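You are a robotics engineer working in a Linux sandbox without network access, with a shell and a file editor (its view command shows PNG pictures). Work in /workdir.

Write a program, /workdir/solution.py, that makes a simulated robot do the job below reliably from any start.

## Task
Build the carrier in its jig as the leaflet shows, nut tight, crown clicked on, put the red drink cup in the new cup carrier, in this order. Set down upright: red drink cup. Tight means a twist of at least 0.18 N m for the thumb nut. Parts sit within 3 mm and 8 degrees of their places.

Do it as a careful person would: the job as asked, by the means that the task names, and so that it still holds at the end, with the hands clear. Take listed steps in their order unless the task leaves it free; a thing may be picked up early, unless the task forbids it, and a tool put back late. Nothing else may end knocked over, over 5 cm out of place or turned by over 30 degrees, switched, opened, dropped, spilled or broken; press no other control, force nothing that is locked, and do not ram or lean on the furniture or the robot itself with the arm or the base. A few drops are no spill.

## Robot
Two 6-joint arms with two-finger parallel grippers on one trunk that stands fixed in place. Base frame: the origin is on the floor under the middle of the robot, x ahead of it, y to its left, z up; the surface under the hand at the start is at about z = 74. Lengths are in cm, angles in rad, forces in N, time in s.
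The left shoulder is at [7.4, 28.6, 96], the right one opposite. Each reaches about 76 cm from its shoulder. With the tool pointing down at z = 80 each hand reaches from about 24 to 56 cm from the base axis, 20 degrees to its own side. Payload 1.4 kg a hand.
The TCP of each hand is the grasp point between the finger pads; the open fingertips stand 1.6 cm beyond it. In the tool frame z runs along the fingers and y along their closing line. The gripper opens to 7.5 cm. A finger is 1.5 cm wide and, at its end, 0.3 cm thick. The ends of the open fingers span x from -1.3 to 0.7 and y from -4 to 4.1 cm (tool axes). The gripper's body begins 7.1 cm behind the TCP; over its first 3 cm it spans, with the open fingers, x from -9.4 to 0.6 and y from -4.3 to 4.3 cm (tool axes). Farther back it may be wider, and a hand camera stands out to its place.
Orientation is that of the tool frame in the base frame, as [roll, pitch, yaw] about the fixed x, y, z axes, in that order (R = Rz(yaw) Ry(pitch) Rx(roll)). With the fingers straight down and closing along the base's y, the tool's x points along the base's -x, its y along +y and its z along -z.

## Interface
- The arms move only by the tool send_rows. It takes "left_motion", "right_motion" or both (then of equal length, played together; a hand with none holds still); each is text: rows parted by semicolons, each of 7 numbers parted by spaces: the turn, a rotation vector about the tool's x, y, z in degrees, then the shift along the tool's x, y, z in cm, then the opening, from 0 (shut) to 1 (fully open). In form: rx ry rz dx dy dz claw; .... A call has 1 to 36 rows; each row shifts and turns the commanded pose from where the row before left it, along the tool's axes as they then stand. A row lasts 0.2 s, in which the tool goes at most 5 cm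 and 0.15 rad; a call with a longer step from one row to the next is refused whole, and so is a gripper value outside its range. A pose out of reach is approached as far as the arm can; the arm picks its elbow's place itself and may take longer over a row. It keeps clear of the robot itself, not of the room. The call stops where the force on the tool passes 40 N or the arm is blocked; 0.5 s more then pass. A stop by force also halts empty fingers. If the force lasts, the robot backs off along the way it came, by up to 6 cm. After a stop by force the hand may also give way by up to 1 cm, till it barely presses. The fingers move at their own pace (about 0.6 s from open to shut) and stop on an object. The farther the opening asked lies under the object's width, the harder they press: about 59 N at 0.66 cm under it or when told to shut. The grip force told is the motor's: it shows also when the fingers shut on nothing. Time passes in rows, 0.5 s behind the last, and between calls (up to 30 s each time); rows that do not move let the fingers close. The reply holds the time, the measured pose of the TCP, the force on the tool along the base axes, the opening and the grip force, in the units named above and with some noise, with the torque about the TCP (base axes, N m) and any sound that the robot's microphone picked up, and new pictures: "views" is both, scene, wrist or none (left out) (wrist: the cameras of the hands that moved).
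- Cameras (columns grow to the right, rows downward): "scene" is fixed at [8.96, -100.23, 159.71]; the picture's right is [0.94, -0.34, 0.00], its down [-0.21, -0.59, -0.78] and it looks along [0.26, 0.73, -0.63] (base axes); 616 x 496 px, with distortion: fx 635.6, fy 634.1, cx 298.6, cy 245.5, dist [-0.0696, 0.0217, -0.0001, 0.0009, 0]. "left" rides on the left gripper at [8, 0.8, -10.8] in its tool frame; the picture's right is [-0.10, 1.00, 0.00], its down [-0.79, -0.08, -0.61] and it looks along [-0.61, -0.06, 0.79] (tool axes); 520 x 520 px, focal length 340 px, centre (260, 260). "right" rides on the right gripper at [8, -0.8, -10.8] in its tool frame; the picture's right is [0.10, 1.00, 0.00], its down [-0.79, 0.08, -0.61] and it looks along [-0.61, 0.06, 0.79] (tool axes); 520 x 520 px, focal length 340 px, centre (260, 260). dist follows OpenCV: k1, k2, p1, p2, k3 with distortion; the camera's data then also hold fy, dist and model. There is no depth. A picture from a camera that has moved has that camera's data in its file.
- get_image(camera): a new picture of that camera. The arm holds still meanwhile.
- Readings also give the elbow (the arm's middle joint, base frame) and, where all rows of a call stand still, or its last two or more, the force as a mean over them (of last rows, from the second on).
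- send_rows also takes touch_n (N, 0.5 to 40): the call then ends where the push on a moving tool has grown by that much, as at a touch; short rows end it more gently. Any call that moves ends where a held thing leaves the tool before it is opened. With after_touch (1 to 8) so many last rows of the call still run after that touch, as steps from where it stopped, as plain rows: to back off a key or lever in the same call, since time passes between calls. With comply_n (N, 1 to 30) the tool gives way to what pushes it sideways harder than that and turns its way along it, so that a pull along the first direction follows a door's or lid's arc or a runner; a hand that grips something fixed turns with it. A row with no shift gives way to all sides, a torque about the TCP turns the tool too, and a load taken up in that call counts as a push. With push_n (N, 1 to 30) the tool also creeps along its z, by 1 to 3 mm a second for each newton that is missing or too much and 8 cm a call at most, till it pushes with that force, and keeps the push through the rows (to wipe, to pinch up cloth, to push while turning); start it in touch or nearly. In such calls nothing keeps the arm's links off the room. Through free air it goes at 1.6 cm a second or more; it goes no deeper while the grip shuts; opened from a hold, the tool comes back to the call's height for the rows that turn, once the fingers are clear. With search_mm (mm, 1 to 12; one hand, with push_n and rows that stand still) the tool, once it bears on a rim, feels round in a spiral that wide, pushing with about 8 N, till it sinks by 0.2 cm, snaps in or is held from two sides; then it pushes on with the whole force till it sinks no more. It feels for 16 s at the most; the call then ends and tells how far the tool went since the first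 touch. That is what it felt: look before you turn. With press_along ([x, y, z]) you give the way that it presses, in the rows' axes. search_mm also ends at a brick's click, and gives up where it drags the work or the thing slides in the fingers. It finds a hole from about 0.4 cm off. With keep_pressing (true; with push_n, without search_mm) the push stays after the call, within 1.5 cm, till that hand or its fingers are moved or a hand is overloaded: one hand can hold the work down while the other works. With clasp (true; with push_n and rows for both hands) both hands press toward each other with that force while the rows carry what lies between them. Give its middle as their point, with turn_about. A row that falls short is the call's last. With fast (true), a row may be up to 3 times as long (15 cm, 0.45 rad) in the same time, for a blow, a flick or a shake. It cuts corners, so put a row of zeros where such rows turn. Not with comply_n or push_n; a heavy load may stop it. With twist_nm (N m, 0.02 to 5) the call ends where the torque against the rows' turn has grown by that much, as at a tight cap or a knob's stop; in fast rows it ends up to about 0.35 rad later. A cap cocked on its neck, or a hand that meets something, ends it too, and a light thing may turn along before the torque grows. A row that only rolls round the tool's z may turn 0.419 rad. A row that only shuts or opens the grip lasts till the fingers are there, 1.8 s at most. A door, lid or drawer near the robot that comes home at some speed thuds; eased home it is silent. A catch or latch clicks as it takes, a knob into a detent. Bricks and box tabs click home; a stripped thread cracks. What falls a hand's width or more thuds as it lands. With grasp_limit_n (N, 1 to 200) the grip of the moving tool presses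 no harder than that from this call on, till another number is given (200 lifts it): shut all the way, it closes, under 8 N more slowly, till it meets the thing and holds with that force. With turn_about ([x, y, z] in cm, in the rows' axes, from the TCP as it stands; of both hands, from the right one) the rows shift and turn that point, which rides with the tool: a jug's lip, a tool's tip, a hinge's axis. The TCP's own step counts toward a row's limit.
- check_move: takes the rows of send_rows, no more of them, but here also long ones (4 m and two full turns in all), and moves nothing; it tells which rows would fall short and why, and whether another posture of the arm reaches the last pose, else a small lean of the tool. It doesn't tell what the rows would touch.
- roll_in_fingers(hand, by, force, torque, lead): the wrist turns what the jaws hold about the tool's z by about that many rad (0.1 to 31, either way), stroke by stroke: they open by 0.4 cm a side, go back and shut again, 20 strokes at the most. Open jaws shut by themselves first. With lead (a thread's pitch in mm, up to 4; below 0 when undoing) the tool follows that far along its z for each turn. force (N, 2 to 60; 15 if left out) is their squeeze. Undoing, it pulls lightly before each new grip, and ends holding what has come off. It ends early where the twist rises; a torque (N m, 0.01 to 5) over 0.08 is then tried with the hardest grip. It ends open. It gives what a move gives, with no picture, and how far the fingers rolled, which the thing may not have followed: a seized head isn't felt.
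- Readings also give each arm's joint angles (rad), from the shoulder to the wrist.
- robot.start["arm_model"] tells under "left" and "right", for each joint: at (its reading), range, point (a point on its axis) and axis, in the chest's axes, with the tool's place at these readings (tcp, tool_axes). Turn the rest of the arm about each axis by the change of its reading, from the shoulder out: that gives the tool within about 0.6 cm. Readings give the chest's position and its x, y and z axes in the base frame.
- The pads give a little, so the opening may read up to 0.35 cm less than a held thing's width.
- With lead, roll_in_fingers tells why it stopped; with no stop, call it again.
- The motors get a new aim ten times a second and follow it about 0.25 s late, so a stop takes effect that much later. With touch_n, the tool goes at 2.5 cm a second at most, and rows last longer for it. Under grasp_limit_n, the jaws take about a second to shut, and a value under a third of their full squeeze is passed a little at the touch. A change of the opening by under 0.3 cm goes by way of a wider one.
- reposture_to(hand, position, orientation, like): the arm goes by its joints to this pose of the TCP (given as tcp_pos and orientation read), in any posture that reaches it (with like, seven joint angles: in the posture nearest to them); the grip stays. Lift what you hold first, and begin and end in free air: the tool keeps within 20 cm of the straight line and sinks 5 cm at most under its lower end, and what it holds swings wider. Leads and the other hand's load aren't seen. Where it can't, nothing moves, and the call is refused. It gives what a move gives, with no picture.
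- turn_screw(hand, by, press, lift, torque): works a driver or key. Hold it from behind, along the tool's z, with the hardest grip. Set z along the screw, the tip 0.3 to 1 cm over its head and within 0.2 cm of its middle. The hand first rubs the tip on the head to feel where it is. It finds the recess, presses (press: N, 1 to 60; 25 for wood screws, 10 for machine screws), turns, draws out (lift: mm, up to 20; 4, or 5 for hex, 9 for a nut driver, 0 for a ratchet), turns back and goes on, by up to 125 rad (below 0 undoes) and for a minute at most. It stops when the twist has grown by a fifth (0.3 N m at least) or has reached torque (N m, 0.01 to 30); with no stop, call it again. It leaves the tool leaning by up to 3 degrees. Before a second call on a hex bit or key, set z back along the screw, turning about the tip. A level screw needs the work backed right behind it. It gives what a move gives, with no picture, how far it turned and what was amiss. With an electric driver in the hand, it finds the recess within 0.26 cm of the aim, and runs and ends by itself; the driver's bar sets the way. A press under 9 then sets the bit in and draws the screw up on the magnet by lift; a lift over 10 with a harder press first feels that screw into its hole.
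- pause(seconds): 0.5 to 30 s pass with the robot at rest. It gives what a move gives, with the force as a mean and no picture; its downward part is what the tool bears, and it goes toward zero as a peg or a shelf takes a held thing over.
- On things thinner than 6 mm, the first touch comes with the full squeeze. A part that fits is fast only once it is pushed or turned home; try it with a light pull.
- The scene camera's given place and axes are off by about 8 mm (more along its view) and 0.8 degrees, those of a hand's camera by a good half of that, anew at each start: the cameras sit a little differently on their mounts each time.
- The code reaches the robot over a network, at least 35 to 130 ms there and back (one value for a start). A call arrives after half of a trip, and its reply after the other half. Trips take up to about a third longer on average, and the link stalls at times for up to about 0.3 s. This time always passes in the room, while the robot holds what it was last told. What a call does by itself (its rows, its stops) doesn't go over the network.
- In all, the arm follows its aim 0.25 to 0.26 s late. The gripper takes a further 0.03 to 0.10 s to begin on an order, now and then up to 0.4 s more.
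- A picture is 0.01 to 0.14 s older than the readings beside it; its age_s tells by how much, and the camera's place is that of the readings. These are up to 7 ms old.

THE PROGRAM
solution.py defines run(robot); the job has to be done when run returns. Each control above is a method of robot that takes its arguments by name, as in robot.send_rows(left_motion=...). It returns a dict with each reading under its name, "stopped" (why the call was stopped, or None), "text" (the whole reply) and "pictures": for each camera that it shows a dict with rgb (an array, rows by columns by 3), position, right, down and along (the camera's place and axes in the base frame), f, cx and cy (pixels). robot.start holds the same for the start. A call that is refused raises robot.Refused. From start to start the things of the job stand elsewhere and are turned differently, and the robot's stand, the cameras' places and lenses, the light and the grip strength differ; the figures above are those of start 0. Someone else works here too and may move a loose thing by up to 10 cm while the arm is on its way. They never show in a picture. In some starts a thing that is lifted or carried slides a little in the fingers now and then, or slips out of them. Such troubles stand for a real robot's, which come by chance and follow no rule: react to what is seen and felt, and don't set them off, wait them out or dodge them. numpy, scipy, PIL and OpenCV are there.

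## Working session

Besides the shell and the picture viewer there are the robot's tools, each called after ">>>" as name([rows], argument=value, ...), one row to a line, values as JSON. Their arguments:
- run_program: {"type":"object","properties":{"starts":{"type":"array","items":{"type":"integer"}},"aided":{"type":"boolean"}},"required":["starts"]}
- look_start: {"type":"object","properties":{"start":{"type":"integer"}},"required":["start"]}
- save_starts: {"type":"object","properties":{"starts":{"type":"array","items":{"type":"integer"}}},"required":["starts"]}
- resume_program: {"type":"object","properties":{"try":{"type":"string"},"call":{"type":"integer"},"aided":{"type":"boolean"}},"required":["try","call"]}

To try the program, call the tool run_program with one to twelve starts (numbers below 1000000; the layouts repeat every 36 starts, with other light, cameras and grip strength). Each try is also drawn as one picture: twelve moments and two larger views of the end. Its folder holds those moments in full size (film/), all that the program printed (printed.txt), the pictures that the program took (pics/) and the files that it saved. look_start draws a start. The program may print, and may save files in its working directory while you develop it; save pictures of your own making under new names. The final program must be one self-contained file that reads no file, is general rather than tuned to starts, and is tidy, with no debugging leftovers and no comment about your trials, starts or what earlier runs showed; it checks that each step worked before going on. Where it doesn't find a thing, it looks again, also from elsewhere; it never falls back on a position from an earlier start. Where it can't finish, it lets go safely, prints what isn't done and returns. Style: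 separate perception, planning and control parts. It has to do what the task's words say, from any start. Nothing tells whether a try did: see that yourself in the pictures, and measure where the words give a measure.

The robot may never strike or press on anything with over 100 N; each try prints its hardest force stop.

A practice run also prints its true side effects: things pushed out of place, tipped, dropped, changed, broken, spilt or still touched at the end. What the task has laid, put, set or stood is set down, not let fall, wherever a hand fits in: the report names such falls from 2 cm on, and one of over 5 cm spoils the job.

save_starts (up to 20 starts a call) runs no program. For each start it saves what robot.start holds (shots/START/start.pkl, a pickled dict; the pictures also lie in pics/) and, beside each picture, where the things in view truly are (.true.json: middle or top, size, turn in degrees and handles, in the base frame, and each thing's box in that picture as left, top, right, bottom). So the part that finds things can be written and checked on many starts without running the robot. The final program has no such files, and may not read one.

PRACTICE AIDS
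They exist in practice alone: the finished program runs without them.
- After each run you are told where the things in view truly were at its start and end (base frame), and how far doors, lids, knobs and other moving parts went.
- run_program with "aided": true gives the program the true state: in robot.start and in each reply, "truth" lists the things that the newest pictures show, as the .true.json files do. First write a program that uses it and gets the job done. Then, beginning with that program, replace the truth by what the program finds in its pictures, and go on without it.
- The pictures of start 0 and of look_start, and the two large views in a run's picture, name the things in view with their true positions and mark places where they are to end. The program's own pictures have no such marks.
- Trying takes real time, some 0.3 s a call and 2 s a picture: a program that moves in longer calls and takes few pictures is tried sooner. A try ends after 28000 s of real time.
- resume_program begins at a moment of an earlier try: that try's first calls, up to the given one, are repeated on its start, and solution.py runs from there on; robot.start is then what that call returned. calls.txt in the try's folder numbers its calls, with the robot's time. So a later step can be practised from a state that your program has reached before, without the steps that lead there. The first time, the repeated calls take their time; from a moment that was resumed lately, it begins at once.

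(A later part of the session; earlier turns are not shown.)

```bash
cd /workdir; cat src/30_vision.py src/40_estimate.py
```

```text
# ======================================================================================
# Perception: pictures, and fitting a shape's edges to them
# ======================================================================================

def sample(image, at):
    at = at.astype(np.float32)
    return cv2.remap(image, at[..., 0], at[..., 1], cv2.INTER_LINEAR, borderMode=cv2.BORDER_REPLICATE)


def ramp(value, low, high):
    return np.clip((value - low) / (high - low), 0, 1)


class Picture:
    """A hand camera's picture, white-balanced on the grey gripper that it always shows."""

    def __init__(self, data, hand, width):
        self.hand, self.width, self.rgb = hand, width, data["rgb"]
        self.focal, self.centre = data["f"], np.array([data["cx"], data["cy"]]) - 0.5
        rgb = self.rgb.astype(np.float32)
        self.colours = cv2.GaussianBlur(rgb, (0, 0), 0.7)
        grey = np.median(cv2.blur(rgb[-80:-10, 130:-130], (7, 7)).reshape(-1, 3), 0) + 1
        balanced = cv2.GaussianBlur(rgb, (0, 0), 1.0) * (grey[1] / grey)
        logs = np.log(balanced + 8)
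        self.red, self.blue = logs[..., 0] - logs[..., 1], logs[..., 2] - logs[..., 1]
        self.light = np.log(self.colours.mean(2) + 15)
        self.grain = np.percentile(np.linalg.norm(np.diff(cv2.blur(self.colours, (1, 3)), axis=1), axis=2), 40)
        self.tones, self.fields = {}, {}
        self.free = np.ones(rgb.shape[:2], np.uint8)

    def project(self, camera, points):
        local = (points - camera[:3, 3]) @ camera[:3, :3]
        return local[..., :2] / np.maximum(local[..., 2:], 0.5) * self.focal + self.centre

    def on_level(self, camera, pixel, z):
        """The point at height z that shows at a pixel; None above the horizon."""
        ray = camera[:3, :3] @ np.r_[(pixel - self.centre) / self.focal, 1]
        return camera[:3, 3] + ray * (z - camera[2, 3]) / ray[2] if ray[2] < -0.2 else None

    def mask_gripper(self, mount):
        hidden = np.zeros_like(self.free)
        for finger in finger_contours(self.hand, self.width):
            pad = finger[3, 1]
            root = [(0.55, pad, -1.0), (0.6, pad, -7.0), (-6.0, pad, -5.0), finger[0] * [1, 1.12, 1.3]]
            for points in (np.vstack([finger[1:6], root[:1]]), np.vstack([finger[[0, 1, 5, 6]], root])):
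                cv2.fillConvexPoly(hidden, cv2.convexHull(self.project(mount, points).astype(np.int32)), 1)
        hidden[int(self.project(mount, np.array([-4.4, 0, -2.9]))[1]):] = 1
        self.free = 1 - cv2.dilate(hidden, np.ones((7, 7), np.uint8))
        self.free[:4] = self.free[:, :4] = self.free[:, -4:] = 0

    def shows(self, pixels):
        index = np.clip(np.round(pixels), 0, len(self.free) - 1).astype(int)
        return self.free[index[..., 1], index[..., 0]] > 0

    def tone(self, name):
        """A map that is high inside a thing of that tone; a step of one is a clear edge."""
        if name not in self.tones:
            red, blue = self.red, self.blue
            self.tones[name] = {
                "blue": lambda: ramp(blue - red, 0.25, 0.6),
                "green": lambda: ramp(np.minimum(-red, -blue), 0.15, 0.5),
                "red": lambda: ramp(red + np.minimum(blue + 0.3, 0), 0.3, 0.8),
                "brown": lambda: ramp(np.minimum(2 * red, -blue), 0.08, 0.27) * ramp(red - blue, 1.0, 0.8),
                "gold": lambda: ramp(-blue, 0.3, 0.75) * ramp(red, -0.15, 0.0) * ramp(red + blue, -0.1, -0.4),
                "dark": lambda: -5 * self.light,
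                "light": lambda: 7 * self.light,
                "any": lambda: 7 * self.light,
            }[name]().astype(np.float32)
        return self.tones[name]

    def field(self, name):
        """The direction in which a tone falls, near clear edges, spread over a few pixels."""
        if name not in self.fields:
            smooth = cv2.GaussianBlur(self.tone(name), (0, 0), 1.5)
            slope = np.dstack([cv2.Sobel(smooth, cv2.CV_32F, *order) for order in ((1, 0), (0, 1))]) / -8
            self.fields[name] = slope / np.sqrt((slope ** 2).sum(2, keepdims=True) + 0.06 ** 2) * self.free[..., None]
        return self.fields[name]

    def blobs(self, name):
        """Middle and area of each patch of a colour."""
        mask = ((self.tone(name) > 0.6) & (self.free > 0)).astype(np.uint8)
        count, _, stats, middles = cv2.connectedComponentsWithStats(mask)
        return [(middles[i], stats[i, cv2.CC_STAT_AREA]) for i in range(1, count)]


class Edges:
    """Points on the edges that a camera should see of something, and how they lie in its picture.

    A weight below zero marks the rim of a hole."""

    def __init__(self, picture, camera, contours, place, blockers=(), masked=True):
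        contours = [c for c in contours if len(c[0]) and c[3] != "none"]
        points = apply(place, np.vstack([c[0] for c in contours]))
        tangents, outward = (np.vstack([c[i] for c in contours]) @ place[:3, :3].T for i in (1, 2))
        tones, weights = (np.concatenate([[c[i]] * len(c[0]) for c in contours]) for i in (3, 4))
        pixels = picture.project(camera, points)
        along = unit(picture.project(camera, points + 0.01 * tangents) - pixels)
        normals = np.c_[along[:, 1], -along[:, 0]]
        normals *= np.where(((picture.project(camera, points + 0.01 * outward) - pixels) * normals).sum(1) < 0, -1, 1)[:, None]
        keep = picture.shows(pixels) if masked else (abs(pixels - picture.centre) < picture.centre - 4).all(1)
        for shape, where in blockers:
            local = inverse(where)
            ahead, eye = apply(local, points), apply(local, camera[:3, 3])
            for solid in shape.solids:
                keep &= solid.clear or ~solid.hides(ahead, eye)
        self.picture, self.camera, self.origin = picture, camera, place[:3, 3]
        self.share = abs(weights[keep]).sum() / abs(weights).sum()
        self.points, self.pixels, self.normals = points[keep], pixels[keep], normals[keep]
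        self.tones, self.weights, self.outer = tones[keep], abs(weights[keep]), weights[keep] > 0.5

    def join(self, others, origin):
        for name in ("points", "pixels", "normals", "tones", "weights", "outer"):
            setattr(self, name, np.concatenate([getattr(edges, name) for edges in [self, *others]]))
        self.origin = origin
        return self

    def slopes(self):
        """Pixels along each normal per turn and shift of the thing, and per blur that swells it."""
        local = apply(inverse(self.camera), self.points)
        pull = np.c_[self.normals, -(self.normals * local[:, :2]).sum(1) / local[:, 2]] / local[:, 2:]
        pull = self.picture.focal * pull @ self.camera[:3, :3].T
        return np.c_[np.cross(self.points - self.origin, pull), pull, self.outer]

    def scan(self, shifts, limit=70):
        """How well the picture agrees with the edges, for each of many shifts in space."""
        pick = np.unique(np.linspace(0, len(self.points) - 1, limit).astype(int))
        moved = (self.points[pick, None] + shifts).astype(np.float32)
        pixels, total = self.picture.project(self.camera.astype(np.float32), moved), 0
        for tone in set(self.tones[pick]):
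            rows = self.tones[pick] == tone
            field = sample(self.picture.field(tone), pixels[rows])
            normals = self.normals[pick][rows].astype(np.float32)
            agree = field[..., 0] * normals[:, :1] + field[..., 1] * normals[:, 1:]
            agree = agree * agree * agree
            total = total + self.weights[pick][rows] @ (abs(agree) if tone == "any" else np.maximum(agree, -0.2))
        return total / self.weights[pick].sum()

    def measure(self, reach):
        """Distance along each normal to the likeliest edge in the picture, and how clear that is."""
        steps = np.arange(-np.ceil(reach) - 2.5, np.ceil(reach) + 2.6, 0.5)
        line = self.pixels[:, None] + steps[:, None] * self.normals[:, None]
        aside = np.c_[-self.normals[:, 1], self.normals[:, 0]][:, None]
        left, middle, right = (sample(self.picture.colours, line + k * aside) for k in (-1.2, 0, 1.2))
        profile = (left + middle + right) / 3
        rise = np.linalg.norm(profile[:, 5:-3] - profile[:, 3:-5], axis=2)
        slant = np.linalg.norm(left - right, axis=2)[:, 4:-4] / 2.4
        clear = rise ** 2 / (rise ** 2 + (1.5 + 2.5 * self.picture.grain) ** 2 + 3 * slant ** 2)
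        for tone in set(self.tones) - {"any"}:
            rows = self.tones == tone
            values = sample(self.picture.tone(tone), line[rows])
            clear[rows] *= ramp(values[:, :-8] - values[:, 8:], 0, 0.5)
        clear[:, 1:-1] *= (rise[:, 1:-1] >= rise[:, 2:]) & (rise[:, 1:-1] >= rise[:, :-2])
        clear[:, [0, -1]] = 0
        steps = steps[4:-4]
        best = np.clip((clear * (rise + 5) ** 0.4 * np.exp(-(steps / reach) ** 2)).argmax(1), 1, len(steps) - 2)
        rows = np.arange(len(best))
        before, peak, after = (rise[rows, best + k] for k in (-1, 0, 1))
        fine = np.clip(0.5 * (before - after) / np.minimum(before - 2 * peak + after, -1e-6), -1, 1)
        return steps[best] + 0.5 * fine, clear[rows, best]


@dataclass
class Fit:
    """A fitted twist, as a multiple of the prior's root, with what is left of the prior's spread."""
    steps: np.ndarray
    spread: np.ndarray
    twist: np.ndarray
    support: float
    share: float

    @property
    def surprise(self):
        return self.steps @ self.steps

    @property
    def merit(self):
        return self.support + 0.2 * self.share - 0.005 * self.surprise


def fit_edges(edges_at, root):
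    """Find the twist that lays edges_at(twist) on the picture; root is a root of its prior covariance."""
    edges = edges_at(np.zeros(6))
    if len(edges.points) < 8:
        return None
    sight = edges.points.mean(0) - edges.camera[:3, 3]
    across = np.linalg.svd(sight[None])[2][1:]
    pixel = np.linalg.norm(sight) / edges.picture.focal
    pull = across @ np.c_[-skew(edges.points.mean(0) - edges.origin), np.eye(3)] @ root
    spread = pull @ pull.T + (0.3 * pixel) ** 2 * np.eye(2)
    gain = pull.T @ np.linalg.inv(spread)
    slopes = edges.slopes()[:, :6] @ root
    reach = np.clip(2.5 + 2 * np.sqrt((slopes @ (np.eye(6) - gain @ pull) * slopes).sum(1).mean()), 3, 14)
    extent, starts = min(3.5 * np.sqrt(np.linalg.eigvalsh(spread)[-1]), 3.0), [np.zeros(2)]
    if extent > 3 * pixel:
        line = np.linspace(-extent, extent, min(int(extent / pixel) * 2 + 1, 41))
        grid = np.array(np.meshgrid(line, line)).reshape(2, -1).T
        score, starts = edges.scan(grid @ across) - 0.008 * (grid @ np.linalg.inv(spread) * grid).sum(1), []
        floor = score.max() - 0.25
        while len(starts) < 3 and score.max() > floor:
            starts.append(grid[score.argmax()])
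            score[np.linalg.norm(grid - starts[-1], axis=1) < 4.5 * pixel] = -9
    best = None
    for start in starts:
        fit = refine(edges_at, root, np.r_[gain @ start, 0], reach)
        if fit and (best is None or fit.merit > best.merit):
            best = fit
        if best and best.support > 0.88:
            break
    return best


def refine(edges_at, root, steps, reach):
    """Gauss-Newton with a narrowing search. The seventh step is how much blur swells the thing."""
    scale = np.block([[root, np.zeros((6, 1))], [np.zeros((1, 6)), 0.25]])
    while True:
        edges = edges_at(root @ steps[:6])
        if len(edges.points) < 8:
            return None
        offsets, clear = edges.measure(reach)
        slopes = edges.slopes() @ scale
        wanted = offsets + slopes[:, :6] @ steps[:6]
        trust = edges.weights * clear * min(1, 60 / len(offsets)) / max(0.4, reach / 8) ** 2
        for width in (reach, reach / 2, reach / 3):
            weights = trust / (1 + ((wanted - slopes @ steps) / width) ** 2) ** 2
            information = np.eye(7) + slopes.T @ (slopes * weights[:, None])
            steps = np.linalg.solve(information, slopes.T @ (weights * wanted))
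        if reach < 2.3:
            break
        reach = max(0.7 * reach, 2.0)
    fits = (abs(wanted - slopes @ steps) < 1.1) * ramp(clear, 0.1, 0.5)
    weights = edges.weights ** 2
    return Fit(steps[:6], np.linalg.inv(information)[:6, :6], root @ steps[:6],
               fits @ weights / weights.sum(), edges.share)


# ======================================================================================
# Perception: one Kalman filter for the arms' errors and the places of all things
# ======================================================================================

@dataclass(eq=False)
class Thing:
    """pose is in the base frame, or in the tool frame while a hand holds the thing."""
    name: str
    shape: Shape
    slots: slice
    pose: np.ndarray = None
    holder: str = None
    sightings: int = 0
    misses: int = 0
    built: bool = False
    last: np.ndarray = None


class Estimate:
    """The joints read a little wrong: by an offset, by their play, and by an error that wanders."""

    OFFSET, PLAY, WANDER, BASE, MOUNT = slice(0, 6), slice(6, 12), slice(12, 18), slice(18, 21), slice(21, 27)
    WANDER_SIZE = 0.13 * DEG
    ARM_SPREAD = np.r_[np.array([1.2, 1.5, 2, 2.5, 2.5, 2.5]) * DEG, [0.08 * DEG] * 6, [WANDER_SIZE] * 6,
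                       1.2, 1.2, 0.8, [0.4 * DEG] * 3, 0.4, 0.3, 0.5]
    NAMES = ("jig", "sole board", "crown board", "sole", "shell", "ballast", "crown", "cup",
             "magnet 1", "magnet 2", "washer", "nut")

    def __init__(self, start):
        size = len(self.ARM_SPREAD)
        self.kinematics = {hand: Kinematics(start, hand) for hand in HANDS}
        self.slots = {hand: np.arange(size) + i * size for i, hand in enumerate(HANDS)}
        self.errors = {hand: np.zeros(size) for hand in HANDS}
        self.joints = {hand: self.kinematics[hand].zero for hand in HANDS}
        self.side = {hand: np.zeros(6) for hand in HANDS}
        self.things = {}
        for i, name in enumerate(self.NAMES):
            first = 2 * size + 6 * i
            self.things[name] = Thing(name, SHAPES[name.rstrip(" 12")], slice(first, first + 6))
        self.covariance = np.diag(np.r_[self.ARM_SPREAD, self.ARM_SPREAD, np.ones(6 * len(self.NAMES))] ** 2)
        for hand in HANDS:
            self.errors[hand][self.PLAY] = -np.array([0.1, 0.05, 0.05, 0.05, 0.1, 0.1]) * DEG

    def __getitem__(self, name):
        return self.things[name]

    def known(self):
        return [thing for thing in self.things.values() if thing.pose is not None]

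    def load(self, hand):
        return next((thing for thing in self.known() if thing.holder == hand), None)

    # ---- the arms

    def moved(self, hand, joints):
        travel = joints - self.joints[hand]
        self.joints[hand] = joints
        self.side[hand] = np.clip(self.side[hand] + travel / (0.12 * DEG), -1, 1)
        kept = np.exp(-(abs(travel) + 0.3 * abs(travel).max()) / (8 * DEG) - 0.01)
        slots = self.slots[hand][self.WANDER]
        self.errors[hand][self.WANDER] *= kept
        self.covariance[slots] *= kept[:, None]
        self.covariance[:, slots] *= kept
        self.covariance[slots, slots] += (1 - kept ** 2) * self.WANDER_SIZE ** 2
        slots = self.slots[hand][self.OFFSET]
        self.covariance[slots, slots] += abs(travel).mean() * (0.1 * DEG) ** 2

    def joint_error(self, hand):
        errors = self.errors[hand]
        return errors[self.OFFSET] + errors[self.PLAY] * self.side[hand] + errors[self.WANDER]

    def tool(self, hand, joints=None):
        """Where the tool truly is at these readings (left out: the newest)."""
        joints = self.joints[hand] if joints is None else joints
        return shifted(self.kinematics[hand].forward(joints + self.joint_error(hand)), self.errors[hand][self.BASE])

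    def readings(self, hand, tools):
        """What the joints read when the tool truly has this pose (or these poses)."""
        return self.kinematics[hand].solve(shifted(tools, -self.errors[hand][self.BASE])) - self.joint_error(hand)

    def mount(self, hand):
        return nudged(camera_mount(hand), self.errors[hand][self.MOUNT])

    def camera(self, hand):
        return self.tool(hand) @ self.mount(hand)

    def place(self, thing):
        return self.tool(thing.holder) @ thing.pose if thing.holder else thing.pose

    # ---- how the filter's errors turn and shift a point

    def tool_rows(self, hand, point):
        rows, slots = np.zeros((6, len(self.covariance))), self.slots[hand]
        joints = self.kinematics[hand].jacobian(self.joints[hand] + self.joint_error(hand),
                                                point - self.errors[hand][self.BASE])
        rows[:, slots[self.OFFSET]] = rows[:, slots[self.WANDER]] = joints
        rows[:, slots[self.PLAY]] = joints * self.side[hand]
        rows[3:, slots[self.BASE]] = np.eye(3)
        return rows

    def camera_rows(self, hand, point):
        rows, turn = self.tool_rows(hand, point), self.tool(hand)[:3, :3]
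        lever = skew(point - self.camera(hand)[:3, 3])
        rows[:, self.slots[hand][self.MOUNT]] = np.block([[turn, np.zeros((3, 3))], [-lever @ turn, turn]])
        return rows

    def thing_rows(self, thing):
        if thing.holder:
            rows = self.tool_rows(thing.holder, self.place(thing)[:3, 3])
            rows[:, thing.slots] = np.kron(np.eye(2), self.tool(thing.holder)[:3, :3])
        else:
            rows = np.zeros((6, len(self.covariance)))
            rows[:, thing.slots] = np.eye(6)
        return rows

    def doubt(self, rows):
        return rows @ self.covariance @ rows.T

    # ---- updates

    def correct(self, change):
        for hand in HANDS:
            self.errors[hand] += change[self.slots[hand]]
        for thing in self.known():
            thing.pose = nudged(thing.pose, change[thing.slots])

    def absorb(self, rows, root, fit):
        gain = np.linalg.solve(root, rows @ self.covariance).T
        self.covariance -= gain @ (np.eye(6) - fit.spread) @ gain.T
        self.correct(gain @ fit.steps)

    def impose(self, rows, change, spread, wary=True):
        """Take in that rows @ errors = change, give or take spread, unless that is far-fetched."""
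        total = self.doubt(rows) + np.diag(np.square(spread))
        if wary and change @ np.linalg.solve(total, change) > 16 + 2 * len(change):
            return False
        gain = np.linalg.solve(total, rows @ self.covariance).T
        self.covariance -= gain @ total @ gain.T
        self.correct(gain @ change)
        return True

    def set(self, thing, place, spread):
        """Begin anew with a thing."""
        thing.pose, thing.holder, thing.sightings, thing.misses = place, None, 0, 0
        self.covariance[thing.slots] = self.covariance[:, thing.slots] = 0
        self.loosen(thing, spread)

    def forget(self, thing):
        thing.last, thing.pose, thing.holder, thing.built = self.place(thing), None, None, False

    def loosen(self, thing, spread):
        self.covariance[thing.slots, thing.slots] += np.diag(np.square(spread))

    def jostle(self, sideways, turn):
        """What is built may have shifted and turned in the jig, all as one."""
        ways = np.zeros((len(self.covariance), 3))
        for thing in self.known():
            if thing.built:
                ways[thing.slots, 0] = turn * np.r_[Z, np.cross(Z, thing.pose[:3, 3] - self["sole"].pose[:3, 3])]
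                ways[thing.slots][3:5, 1:] = sideways * np.eye(2)
        self.covariance += ways @ ways.T

    def relative_rows(self, thing, base):
        lever = np.eye(6)
        lever[3:, :3] = -skew(self.place(thing)[:3, 3] - base.pose[:3, 3])
        return self.thing_rows(thing) - lever @ self.thing_rows(base)

    def hand_over(self, thing, holder):
        """From now on the thing rides with that hand, or with None stays where it is."""
        place, rows = self.place(thing), self.thing_rows(thing)
        if holder:
            tool = self.tool(holder)
            rows = np.kron(np.eye(2), tool[:3, :3].T) @ (rows - self.tool_rows(holder, place[:3, 3]))
            place = inverse(tool) @ place
        change = np.eye(len(self.covariance))
        change[thing.slots] = rows
        self.covariance = change @ self.covariance @ change.T
        thing.pose, thing.holder = place, holder
```

```bash
cd /workdir; cat src/45_sight.py src/50_plan.py
```

```text
# ======================================================================================
# Perception: following known things and finding the others
# ======================================================================================

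class Sight:
    """Reads pictures into the estimate."""

    SUPPORT = {"sole": 0.6, "crown": 0.55, "cup": 0.55, "nut": 0.55, "jig": 0.58}

    def __init__(self, estimate):
        self.estimate = estimate
        self.mirages = []

    def read(self, picture, empty=False):
        """Follow all known things. Tells for each whether it is at its place; None if it is out of view."""
        if empty:
            self.calibrate(picture)
        picture.mask_gripper(self.estimate.mount(picture.hand))
        self.align(picture)
        seen = {thing: self.follow(picture, thing) for thing in self.estimate.known()}
        for thing, there in seen.items():
            if there is not None:
                thing.misses = 0 if there else thing.misses + 1
        return seen

    def edges(self, picture, thing, place, solids=None):
        estimate = self.estimate
        camera = estimate.camera(picture.hand)
        eye = apply(inverse(place), camera[:3, 3])
        contours = [contour for solid in solids or thing.shape.solids for contour in solid.contours(eye)]
        blockers, ray = [(thing.shape, place)], unit(camera[:3, 3] - place[:3, 3])
        for other in estimate.known():
            where = estimate.place(other)
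            apart = np.linalg.norm(np.cross(where[:3, 3] - place[:3, 3], ray))
            if other is not thing and not other.shape.flat and \
                    apart < 1.4 * (thing.shape.radius + other.shape.radius) + other.shape.height:
                blockers.append((other.shape, where))
        return Edges(picture, camera, contours, place, blockers)

    def in_view(self, picture, thing):
        place = self.estimate.place(thing)
        local = apply(inverse(self.estimate.camera(picture.hand)), place[:3, 3])
        return (abs(local[:2]).max() < 0.8 * local[2] + 1.5 * thing.shape.radius and np.linalg.norm(local) < 62
                and self.edges(picture, thing, place).share > 0.2)

    def floor(self, picture, point, radius):
        """The covariance of what one fit gets wrong however many edges it has."""
        sight = point - self.estimate.camera(picture.hand)[:3, 3]
        pixel = np.linalg.norm(sight) / picture.focal
        floor = np.diag([(0.6 * pixel / radius) ** 2] * 3 + [(0.2 * pixel) ** 2] * 3)
        floor[3:, 3:] += np.outer(sight, sight) * (0.2 * pixel / radius) ** 2
        return floor

    def calibrate(self, picture):
        """Find from the empty fingers' contours how the camera sits on its hand."""
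        estimate, hand, contours = self.estimate, picture.hand, []
        for finger in finger_contours(hand, picture.width):
            middle = finger[[1, 2, 5]].mean(0)
            for a, b, count in zip(finger, finger[1:], (12, 10, 2, 4, 8, 8)):
                points = a + (np.arange(count)[:, None] + 0.5) / count * (b - a)
                out = (a + b) / 2 - middle if count < 5 else np.sign(middle[1]) * (1 if a[0] > 0 else -1) * Y
                contours.append((points, np.tile(b - a, (count, 1)), np.tile(out, (count, 1)), "dark", 1.0))
        tool, camera = estimate.tool(hand), estimate.camera(hand)
        rows = estimate.tool_rows(hand, tool[:3, 3]) - estimate.camera_rows(hand, tool[:3, 3])
        root = np.linalg.cholesky(estimate.doubt(rows) + self.floor(picture, tool[:3, 3], 4.0))
        fit = fit_edges(lambda twist: Edges(picture, camera, contours, nudged(tool, twist), masked=False), root)
        if fit and fit.support > 0.6 and fit.surprise < 30:
            estimate.absorb(rows, root, fit)

    def align(self, picture):
        """Set the camera roughly right on all large things at once, so that none is mistaken alone."""
        estimate = self.estimate
        things = [thing for thing in estimate.known() if thing.shape.radius > 4 and not thing.holder
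                  and not thing.misses and self.in_view(picture, thing)]
        if len(things) < 2:
            return
        origin = things[0].pose[:3, 3]
        rows = estimate.thing_rows(things[0]) - estimate.camera_rows(picture.hand, origin)
        if not things[0].shape.period:
            rows[2] = estimate.thing_rows(estimate["jig"])[2] - estimate.camera_rows(picture.hand, origin)[2]

        def edges_at(twist):
            move = nudged(pose(origin), twist) @ pose(-origin)
            first, *others = [self.edges(picture, thing, move @ thing.pose) for thing in things]
            return first.join(others, origin + twist[3:])

        fit = fit_edges(edges_at, np.linalg.cholesky(2 * estimate.doubt(rows) + self.floor(picture, origin, 5.0)))
        if fit and fit.support > 0.5:
            estimate.impose(rows, fit.twist, [0.4 * DEG] * 3 + [0.12] * 3, wary=False)

    def match(self, picture, thing):
        estimate = self.estimate
        place = estimate.place(thing)
        rows = estimate.thing_rows(thing) - estimate.camera_rows(picture.hand, place[:3, 3])
        root = np.linalg.cholesky(estimate.doubt(rows) + self.floor(picture, place[:3, 3], thing.shape.radius))
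        return rows, root, fit_edges(lambda twist: self.edges(picture, thing, nudged(place, twist)), root)

    def convincing(self, thing, fit):
        return fit is not None and fit.support > self.SUPPORT.get(thing.name, 0.65) and fit.surprise < 28

    def follow(self, picture, thing):
        if not self.in_view(picture, thing):
            return None
        rows, root, fit = self.match(picture, thing)
        if thing.name == "sole" and not (thing.built or thing.holder) and fit and self.orient(picture, thing, fit):
            rows, root, fit = self.match(picture, thing)
        if fit is None or fit.share < 0.2:
            return None
        if not self.convincing(thing, fit) and fit.share > 0.45:
            before = self.estimate.covariance.copy()
            self.estimate.loosen(thing, [1.5 * DEG] * 3 + [0.2] * 3)
            rows, root, wider = self.match(picture, thing)
            if self.convincing(thing, wider) and wider.support > fit.support + 0.1:
                fit = wider
            else:
                self.estimate.covariance = before
        if self.convincing(thing, fit):
            self.estimate.absorb(rows, root, fit)
            thing.sightings += 1
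            if not (thing.built or thing.holder or thing.shape.flat):
                self.rest(thing)
            return True
        return False if fit.share > 0.45 else None

    def orient(self, picture, thing, fit):
        """A round thing's narrow key is easily mistaken, so try it at all headings. True if another is better."""
        place, keys = nudged(thing.pose, fit.twist), [s for s in thing.shape.solids if not s.outline.radius]
        turns, scores = np.arange(0, 360, 2) * DEG, []
        for turn in turns:
            edges = self.edges(picture, thing, place @ pose(turn=rot(turn * Z)), keys)
            offsets, clear = edges.measure(2.5) if len(edges.points) else (0, np.zeros(0))
            scores.append(edges.weights @ (clear * np.exp(-(offsets / 1.8) ** 2) - 0.3))
        best = int(np.argmax(scores))
        log("    orient", round(turns[best] / DEG), scores[best], scores[0])  #D
        if scores[best] < max(scores[-1], *scores[:2]) + 1.5:
            return False
        self.estimate.loosen(thing, [0, 0, 2 * DEG, 0.1, 0.1, 0])
        thing.pose = thing.pose @ pose(turn=rot(turns[best] * Z + fit.twist[2] * Z))
        return True

    def rest(self, thing):
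        """A loose thing that seems to stand level on the table or a board is taken to do so."""
        estimate, levels = self.estimate, [TABLE]
        for flat in estimate.known():
            point = apply(inverse(flat.pose), thing.pose[:3, 3]) * [1, 1, 0] if flat.shape.flat else None
            if point is not None and (flat.shape.solids[0].offsets - flat.shape.solids[0].normals @ point)[:-2].min() > -0.3:
                top = TABLE + flat.shape.height
                levels = [top, top + {"washer": 0.8, "magnet": -0.8}.get(thing.name.rstrip(" 12"), 0)]
        rows, parts = estimate.thing_rows(thing), [0, 1, 5]
        doubt = np.sqrt(estimate.doubt(rows)[5, 5])
        misses = np.array(levels) - thing.pose[2, 3]
        miss = misses[abs(misses).argmin()]
        if lean(thing.pose) < 4 * DEG + 0.1 / thing.shape.radius and doubt < 0.25 and abs(miss) < 0.15 + 2 * doubt:
            change = np.r_[np.cross(thing.pose[:3, 2], Z)[:2], miss]
            estimate.impose(rows[parts], change, [0.3 * DEG, 0.3 * DEG, 0.03], wary=False)

    # ---- finding

    def spots(self, picture, thing):
        """Places (x, y, heading) where the thing may show."""
        camera, shape = self.estimate.camera(picture.hand), thing.shape
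        if not shape.colour:
            return self.scan(picture, thing)
        spots = []
        for middle, area in picture.blobs(shape.colour):
            point = picture.on_level(camera, middle, TABLE + 0.6 + shape.height * (0.6 if thing.name == "cup" else 0.3))
            if point is not None and np.linalg.norm(point - camera[:3, 3]) < 52 + shape.radius:
                size = np.sqrt(area / np.pi) * apply(inverse(camera), point)[2] / picture.focal / shape.radius
                if (0.35 if shape.radius > 3 else 0.55) < size < 1.9 and area > 25:
                    spots.append((abs(np.log(size)), (point[0], point[1], 0.0)))
        return [spot for _, spot in sorted(spots)[:5]]

    def scan(self, picture, thing):
        """Slide the thing's edges over all of the table that the picture shows."""
        shape, camera, found = thing.shape, self.estimate.camera(picture.hand), []
        step, tile = (0.6, 12.0) if shape.flat else (0.35, 7.0)
        line = np.arange(-tile / 2, tile / 2, step)
        shifts = np.array(np.meshgrid(line, line, 0)).reshape(3, -1).T
        turns = np.arange(-shape.period / 2, shape.period / 2, 0.9 / shape.radius) if shape.period else [0]
        for x, y in itertools.product(np.arange(22, 76, tile), np.arange(-60, 64, tile)):
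            middle = np.array([x, y, TABLE + (0 if shape.flat else 0.8)])
            if np.linalg.norm(middle - camera[:3, 3]) > 54 or not picture.shows(picture.project(camera, middle + shifts[::7])).any():
                continue
            for turn in turns:
                place = pose(middle, rot(turn * Z))
                eye = apply(inverse(place), camera[:3, 3])
                contours = [contour for solid in shape.solids for contour in solid.contours(eye)]
                edges = Edges(picture, camera, contours, place, masked=False)
                if edges.share > 0.4:
                    score = edges.scan(shifts, 48) * edges.share ** 0.5
                    found.append((score.max(), (*(middle + shifts[score.argmax()])[:2], turn)))
        spots = []
        for score, spot in sorted(found, reverse=True):
            if score > 0.25 and len(spots) < 4 and not self.taken(thing, pose((*spot[:2], TABLE))) and \
                    all(np.hypot(spot[0] - other[0], spot[1] - other[1]) > 1.5 for other in spots):
                spots.append(spot)
        return spots

    def guesses(self, thing, spot):
        """Poses in which a thing may rest at a spot, each with its spread."""
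        x, y, turn = spot
        name, shape = thing.name.rstrip(" 12"), thing.shape
        z, rise = (0, 0.03) if shape.flat else {"cup": (0.1, 0.4), "washer": (1.6, 0.7)}.get(name, (0.7, 0.6))
        tilt = (0.1 if shape.flat else {"cup": 1, "crown": 6}.get(name, 2)) * DEG
        sideways = 0.2 * shape.radius if shape.colour else 0.4
        spread = np.array([tilt, tilt, 8 * DEG if shape.period else 1e-3, sideways, sideways, rise])
        headings = {"sole": np.arange(-180, 180, 45) * DEG, "jig": np.array([0, -25, 25]) * DEG}.get(name, [turn])
        return [(pose((x, y, TABLE + z), rot(angle * Z)), spread) for angle in headings]

    def find(self, picture, thing):
        """Look for a thing all over the picture; take the best fit if it is convincing."""
        estimate, hand, best = self.estimate, picture.hand, None
        for spot in self.spots(picture, thing):
            for place, spread in self.guesses(thing, spot):
                if self.taken(thing, place):
                    continue
                sight, slide = place[:3, 3] - estimate.camera(hand)[:3, 3], np.eye(6)
                slide[3:, 3:] = np.outer(sight / sight[2], Z)
                doubt = estimate.doubt(estimate.camera_rows(hand, place[:3, 3])) + np.diag(spread ** 2)
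                doubt = slide @ doubt @ slide.T + np.diag(spread ** 2 * [0, 0, 0, 1, 1, 0])
                fit = fit_edges(lambda twist: self.edges(picture, thing, nudged(place, twist)), np.linalg.cholesky(doubt))
                if self.convincing(thing, fit) and fit.share > 0.5 and (best is None or fit.merit > best[0].merit):
                    best = fit, place, spread
        if best is None:
            return False
        fit, place, spread = best
        estimate.set(thing, nudged(place, fit.twist), [0.5, 0.5, 0.5, 8, 8, 8])
        rows = estimate.thing_rows(thing) - estimate.camera_rows(hand, thing.pose[:3, 3])
        estimate.impose(rows, np.zeros(6), [0.1 / thing.shape.radius ** 0.5] * 3 + [0.3, 0.3, 0.3 + 0.5 / thing.shape.radius])
        resting = [0, 1, 5]
        estimate.impose(estimate.thing_rows(thing)[resting], twist_between(thing.pose, place)[resting], spread[resting])
        if self.follow(picture, thing):
            return True
        thing.pose = None
        return False

    def taken(self, thing, place):
        """Whether a place is off the table, holds another thing, or has fooled the eye before."""
        if not (14 < place[0, 3] < 78 and abs(place[1, 3]) < 68):
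            return True
        if any(name == thing.name and gap(place, where) < 2.5 for name, where in self.mirages):
            return True
        return any(other is not thing and not other.holder and other.shape.flat == thing.shape.flat
                   and gap(place, other.pose) < 0.75 * (other.shape.radius + thing.shape.radius) + 0.3
                   for other in self.estimate.known())


# ======================================================================================
# Planning: grips, free paths and places to look from
# ======================================================================================

TIP = np.array([0.05, 0.0, 1.7])


@dataclass
class Grip:
    """tool is the tool's pose in the part's frame; the widths are the part's and the fingers' beside it."""
    tool: np.ndarray
    width: float
    approach: float
    release: float
    cost: float = 0.0


def make_grip(point, yaw, pitch, roll, *widths, cost=0.0):
    """The fingertips meet at point; roll leans the closing line."""
    turn = rot(yaw * DEG * Z) @ rot(roll * DEG * X) @ pointing(0, pitch * DEG)
    point = rot(yaw * DEG * Z) @ point
    return Grip(pose(point - turn @ TIP, turn), *widths, cost + (pitch / 22) ** 2 + (pitch < 0) * 0.3)


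def grips(name):
    """All the ways to hold a part. Round parts get one heading here, as any other is alike."""
    pitches, sides = range(-27, 39, 5), (-1, 1)
    table = {
        "sole": [((0, 0, 0.7), yaw, 0, *((1.55, 3.6, 2.6) if yaw % 180 else (2.15, 4.2, 3.2))) for yaw in (0, 90, -90)],
        "ballast": [((0, 0, 0.05), yaw, 0, 5.2, 7.0, 6.2) for yaw in (90, -90)],
        "magnet": [((0, 0, 0.8), 0, 0, 1.6, 3.4, 2.0)],
        "shell": [((0, 5.16 * side, 2.65), 0, 0, 0.4, 2.0, 1.4) for side in sides],
        "washer": [((0, 0, -0.3), 0, 0, 3.2, 5.0, 4.0)],
        "nut": [((0, 0, 0.35), 0, 0, 2.6, 4.4, 3.4)],
        "crown": [((0, 3.6 * side, 2.75), 0, -19 * side, 0.9, 2.6, 2.0) for side in sides],
        "cup": [((0, 3.6 * side, 6.7), 0, -8 * side, 0.2, 3.0, 2.4) for side in sides],
    }
    return [make_grip(np.array(point), yaw, pitch, roll, *widths)
            for point, yaw, roll, *widths in table[name.rstrip(" 12")] for pitch in pitches]


def gripper_points(hand, width):
    """Points on the fingers, the gripper's body and the camera, in tool axes."""
    points = []
    for z in (1.7, 1.2, 0.7, 0.2, -0.4, -1.0, -1.8, -2.7, -3.8, -5.0):
        back = np.interp(z, (-5, -2.7, 0.25, 1.7), (-6.3, -4.4, -1.96, -0.57))
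        thick = np.interp(z, (-5, -1, 1.7), (2.4, 0.78, 0.32))
        for x in np.linspace(back, 0.5, 3 + int(-back / 1.2)):
            points += [(x, side * (width / 2 + y), z) for side in (-1, 1) for y in (0, thick)]
    points += itertools.product((-9.4, -6, -3, 0.6), (-4.6, -1.5, 1.5, 4.6), (-7.1, -10))
    return np.vstack([points, camera_mount(hand)[:3, 3] + list(itertools.product((-2, 2), repeat=3))])


def shape_points(shape):
    rims = [solid.rim(z)[0][::3] for solid in shape.solids for z in (solid.bottom, solid.top)]
    return np.vstack(rims)


@dataclass
class Move:
    """One way to carry a part: who holds it how, and how its frame is spun about its axis at both ends."""
    hand: str
    grip: Grip
    lift_spin: float
    set_spin: float
    cost: float


class Planner:
    RISE = 6.0

    def __init__(self, estimate):
        self.estimate, self.margin = estimate, 0.3

    def clearance(self, points, ignore=(), table=True):
        """How far these points (base frame) stay from the table and all resting things."""
        points = points.reshape(-1, 3)
        least = points[:, 2].min() - TABLE if table else 9.0
        for shape, place in [(t.shape, t.pose) for t in self.estimate.known() if not t.holder and t not in ignore]:
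            near = points[(points[:, 2] < place[2, 3] + shape.height + 3)
                          & (np.hypot(*(points[:, :2] - place[:2, 3]).T) < 1.45 * shape.radius + 4)]
            if len(near):
                local = apply(inverse(place), near)
                least = min(least, *(-solid.depth(local).max() for solid in shape.solids))
        return least

    def room(self, hand, joints):
        """The angle left to the joints' limits or, at 10 cm a radian, to the robot's body."""
        kinematics = self.estimate.kinematics[hand]
        return np.minimum(kinematics.room(joints), np.nan_to_num(kinematics.body_gap(kinematics.forward(joints)) - self.margin) / 10)

    def strain(self, hand, tools):
        """How awkward tool poses are for an arm; infinite where it cannot take them."""
        joints = self.estimate.readings(hand, tools)
        room = self.room(hand, joints)
        stretch = np.maximum(1.0 - joints[..., 2], 0)
        cost = 5 * stretch ** 2 + 0.25 * joints[..., 5] ** 2 + 2 * (joints[..., 4] - np.pi / 2) ** 2
        return np.where(room > 0.05, cost + 0.05 / (abs(room) + 0.02), np.inf)

    def best_spin(self, hand, thing, grip, place, spins, width, rise, need):
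        """The spin at which a grip on the thing at place is easiest, with its cost."""
        tools = np.array([spun(place, spin) @ grip.tool for spin in spins])
        costs = self.strain(hand, tools) + 0.15 * sum(self.strain(hand, shifted(tools, share * rise * Z)) for share in (0.5, 1))
        points, best = gripper_points(hand, width), (np.inf, 0.0)
        for i in np.argsort(costs):
            if costs[i] >= best[0]:
                break
            swept = apply(tools[i], points) + np.array([0, 0.8, 2])[:, None, None] * Z
            lowest = swept[0, :, 2].min()
            swept = swept[swept[..., 2] > lowest + 0.3]
            room = self.clearance(swept, [thing])
            if room > need:
                best = min(best, (costs[i] + 6 * max(0.5 - room, 0), spins[i]))
        return best

    def spins(self, thing, lifting):
        if thing.name == "washer" and lifting and self.estimate["crown board"].pose is not None:
            board = self.estimate["crown board"].pose
            if thing.pose[2, 3] > board[2, 3] + 1.6:
                along = heading(board) - heading(thing.pose)
                return along + np.array([0, -12, 12, -24, 24, 180, 168, 192]) * DEG
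        return np.arange(-np.pi, np.pi, thing.shape.period or 10 * DEG) + np.pi

    def moves(self, thing, start, goal, hands=HANDS):
        """The ways to carry a thing from start to goal in one grip, best first."""
        found = []
        for hand, grip in itertools.product(hands, grips(thing.name)):
            cost, lift_spin = self.best_spin(hand, thing, grip, start, self.spins(thing, True), grip.approach, self.RISE, 0.1)
            if cost < np.inf:
                more, set_spin = self.best_spin(hand, thing, grip, goal, self.spins(thing, False), grip.release, self.RISE, 0.0)
                if more < np.inf:
                    found.append(Move(hand, grip, lift_spin, set_spin, 0.5 * cost + more + grip.cost))
        return sorted(found, key=lambda move: move.cost)

    def free_spots(self, thing, near):
        """Level places on the table between the robot and the jig's far side, roomiest and nearest first."""
        spots, reach = [], thing.shape.radius + 1.0
        ring = np.vstack([np.c_[circle(radius).points[::3], np.full(len(circle(radius).points[::3]), 0.6)]
                          for radius in (0.4 * reach, reach)])
        for x, y in itertools.product(np.arange(25, self.estimate["jig"].pose[0, 3] + 3, 2.0), np.arange(-40, 41, 2.0)):
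            place = pose((x, y, TABLE), rot(heading(thing.pose) * Z))
            room = self.clearance(apply(place, ring), [thing], table=False)
            if room > 0.5:
                spots.append((gap(place, near) + 4 * max(3 - room, 0), len(spots), place))
        return [place for *_, place in sorted(spots)]

    def relay(self, thing, goal):
        """A move to a place on the table from which another grip or hand takes the thing to its goal."""
        options, tried = [], []
        for place in self.free_spots(thing, pose((36, goal[1, 3] / 2 + thing.pose[1, 3] / 4, TABLE))):
            if len(tried) < 10 and len(options) < 3 and all(gap(place, other) > 5 for other in [thing.pose, *tried]):
                tried.append(place)
                first = self.moves(thing, thing.pose, place)
                second = first and self.moves(thing, place, goal)
                if second:
                    options.append((first[0].cost + second[0].cost, len(options), first[0], place))
        return min(options)[2:] if options else None

    def stroke(self, place, height):
        """A move that turns the fingertips clockwise about the vertical, at a height over a place."""
        found = []
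        for hand, pitch, half in itertools.product(HANDS, range(0, 31, 2), (50 * DEG, 35 * DEG)):
            grip = make_grip(height * Z, 0, pitch, 0, 2.6, 4.2, 4.2)
            outward = np.arctan2(*(place[:3, 3] - self.estimate.kinematics[hand].base)[1::-1])
            tools = np.array([pose(place[:3, 3] + rise * Z, rot((outward + share * half) * Z)) @ grip.tool
                              for rise in (0, 3) for share in (-1, 0, 1)])
            cost = self.strain(hand, tools).mean() + (pitch / 10) ** 2 - half
            found.append(Move(hand, grip, outward + half, outward - half, cost))
        return min(found, key=lambda move: move.cost)

    def view(self, hand, point, distance, pitches=range(0, 36, 5), headings=(0, -20, 20, -45, 45)):
        """A tool pose whose camera has the point in the free part of its picture; None if there is none."""
        base = self.estimate.kinematics[hand].base
        outward, options = np.arctan2(*(point - base)[1::-1]), []
        for pitch, turn, far in itertools.product(pitches, headings, (1, 1.15, 1.35)):
            axes = pointing(outward + turn * DEG, pitch * DEG)
            eye = point - far * distance * axes @ [-np.sin(15 * DEG), 0, np.cos(15 * DEG)]
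            tool = pose(eye - axes @ camera_mount(hand)[:3, 3], axes)
            options.append((0.4 * self.strain(hand, tool) + (pitch / 20) ** 2 + (turn / 45) ** 2 + 5 * (far - 1), tool))
        for cost, tool in sorted(options, key=lambda option: option[0]):
            if cost < np.inf and self.clearance(apply(tool, gripper_points(hand, FULL_OPENING))) > 2.5:
                return tool
        return None

    def line(self, hand, start, goal, step=1.0):
        """Joint readings along the straight way between two tool poses."""
        twist = twist_between(start, goal)
        count = int(max(np.linalg.norm(twist[3:]), 25 * np.linalg.norm(twist[:3])) / step) + 1
        return self.estimate.readings(hand, np.array([nudged(start, twist * (i + 1) / count) for i in range(count)]))

    def across(self, hand, first, last, load):
        """Joint readings from one tool pose to another: by the joints, but with no dip and no tipping of the load."""
        estimate = self.estimate
        ends = estimate.readings(hand, np.array([first, last]))
        shares = np.linspace(0, 1, int(np.ptp(ends, axis=0).max() / 0.025) + 2)[:, None]
        plain = ends[0] + shares * (ends[1] - ends[0])
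        tools = estimate.tool(hand, plain)
        if load:
            axes = unit((first @ load.pose)[:3, 2] * (1 - shares) + (last @ load.pose)[:3, 2] * shares)
            for tool, axis in zip(tools, axes):
                tool[:3, :3] = rot(np.cross((tool @ load.pose)[:3, 2], axis)) @ tool[:3, :3]
        tools[:, 2, 3] = np.maximum(tools[:, 2, 3], first[2, 3] + shares[:, 0] * (last[2, 3] - first[2, 3]))
        level = estimate.readings(hand, tools)
        for share in (1, 0.5, 0):
            joints = plain + share * np.nan_to_num(level - plain)
            if (self.room(hand, joints) > -0.02).all() and abs(np.diff(joints, axis=0)).max() < 0.12:
                return joints
        return None

    def route(self, hand, goal, width):
        """Joint readings along a free way to a tool pose: up, across and down. None if there is none."""
        estimate = self.estimate
        start, body = estimate.tool(hand), gripper_points(hand, width)
        load = estimate.load(hand)
        if load:
            body = np.vstack([body, apply(load.pose, shape_points(load.shape))])
        if self.room(hand, estimate.readings(hand, goal)) < -0.02:
            return None
        best = (-np.inf, None)
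        floors = [apply(end, body)[:, 2].min() for end in (start, goal)]
        wanted = min(1.5, *(0.8 * self.clearance(apply(end, body)) for end in (start, goal)))
        low = [0, 3.5, 5, 6.5, 8] if load or gap(start, goal) < 6 else []
        for level in TABLE + np.array(low + [10, 12, 15, 7, 0]):
            ends = [self.raised(hand, end, level - floor) for end, floor in zip((start, goal), floors)]
            across = self.across(hand, *ends, load)
            if across is None:
                continue
            tools, count = estimate.tool(hand, across), len(across)
            if load and load.name == "cup" and max(map(lean, tools @ load.pose)) > 16 * DEG:
                continue
            room = min(self.clearance(apply(tools[::2], body)),
                       self.clearance(apply(tools[count // 4:1 - count // 4 or None:2], body)) - (count > 8) * 0.5)
            path = np.vstack([self.line(hand, start, ends[0]), across, self.line(hand, ends[1], goal)])
            if np.isfinite(path).all() and room > best[0]:
                best = room, path
            if best[0] >= wanted:
                break
        return best[1] if best[0] > min(0.3, wanted) - 1e-3 else None

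    def raised(self, hand, tool, rise):
        """The tool lifted by up to rise, drawn in or out where the arm needs that."""
        inward = unit((self.estimate.kinematics[hand].base - tool[:3, 3]) * [1, 1, 0])
        for share, draw in itertools.product((1, 0.7, 0.4), (0, 0.4, 0.8, -0.4, -0.8)):
            higher = shifted(tool, share * max(rise, 0) * (Z + draw * inward))
            if self.room(hand, self.estimate.readings(hand, higher)) > 0.02:
                return higher
        return tool
```

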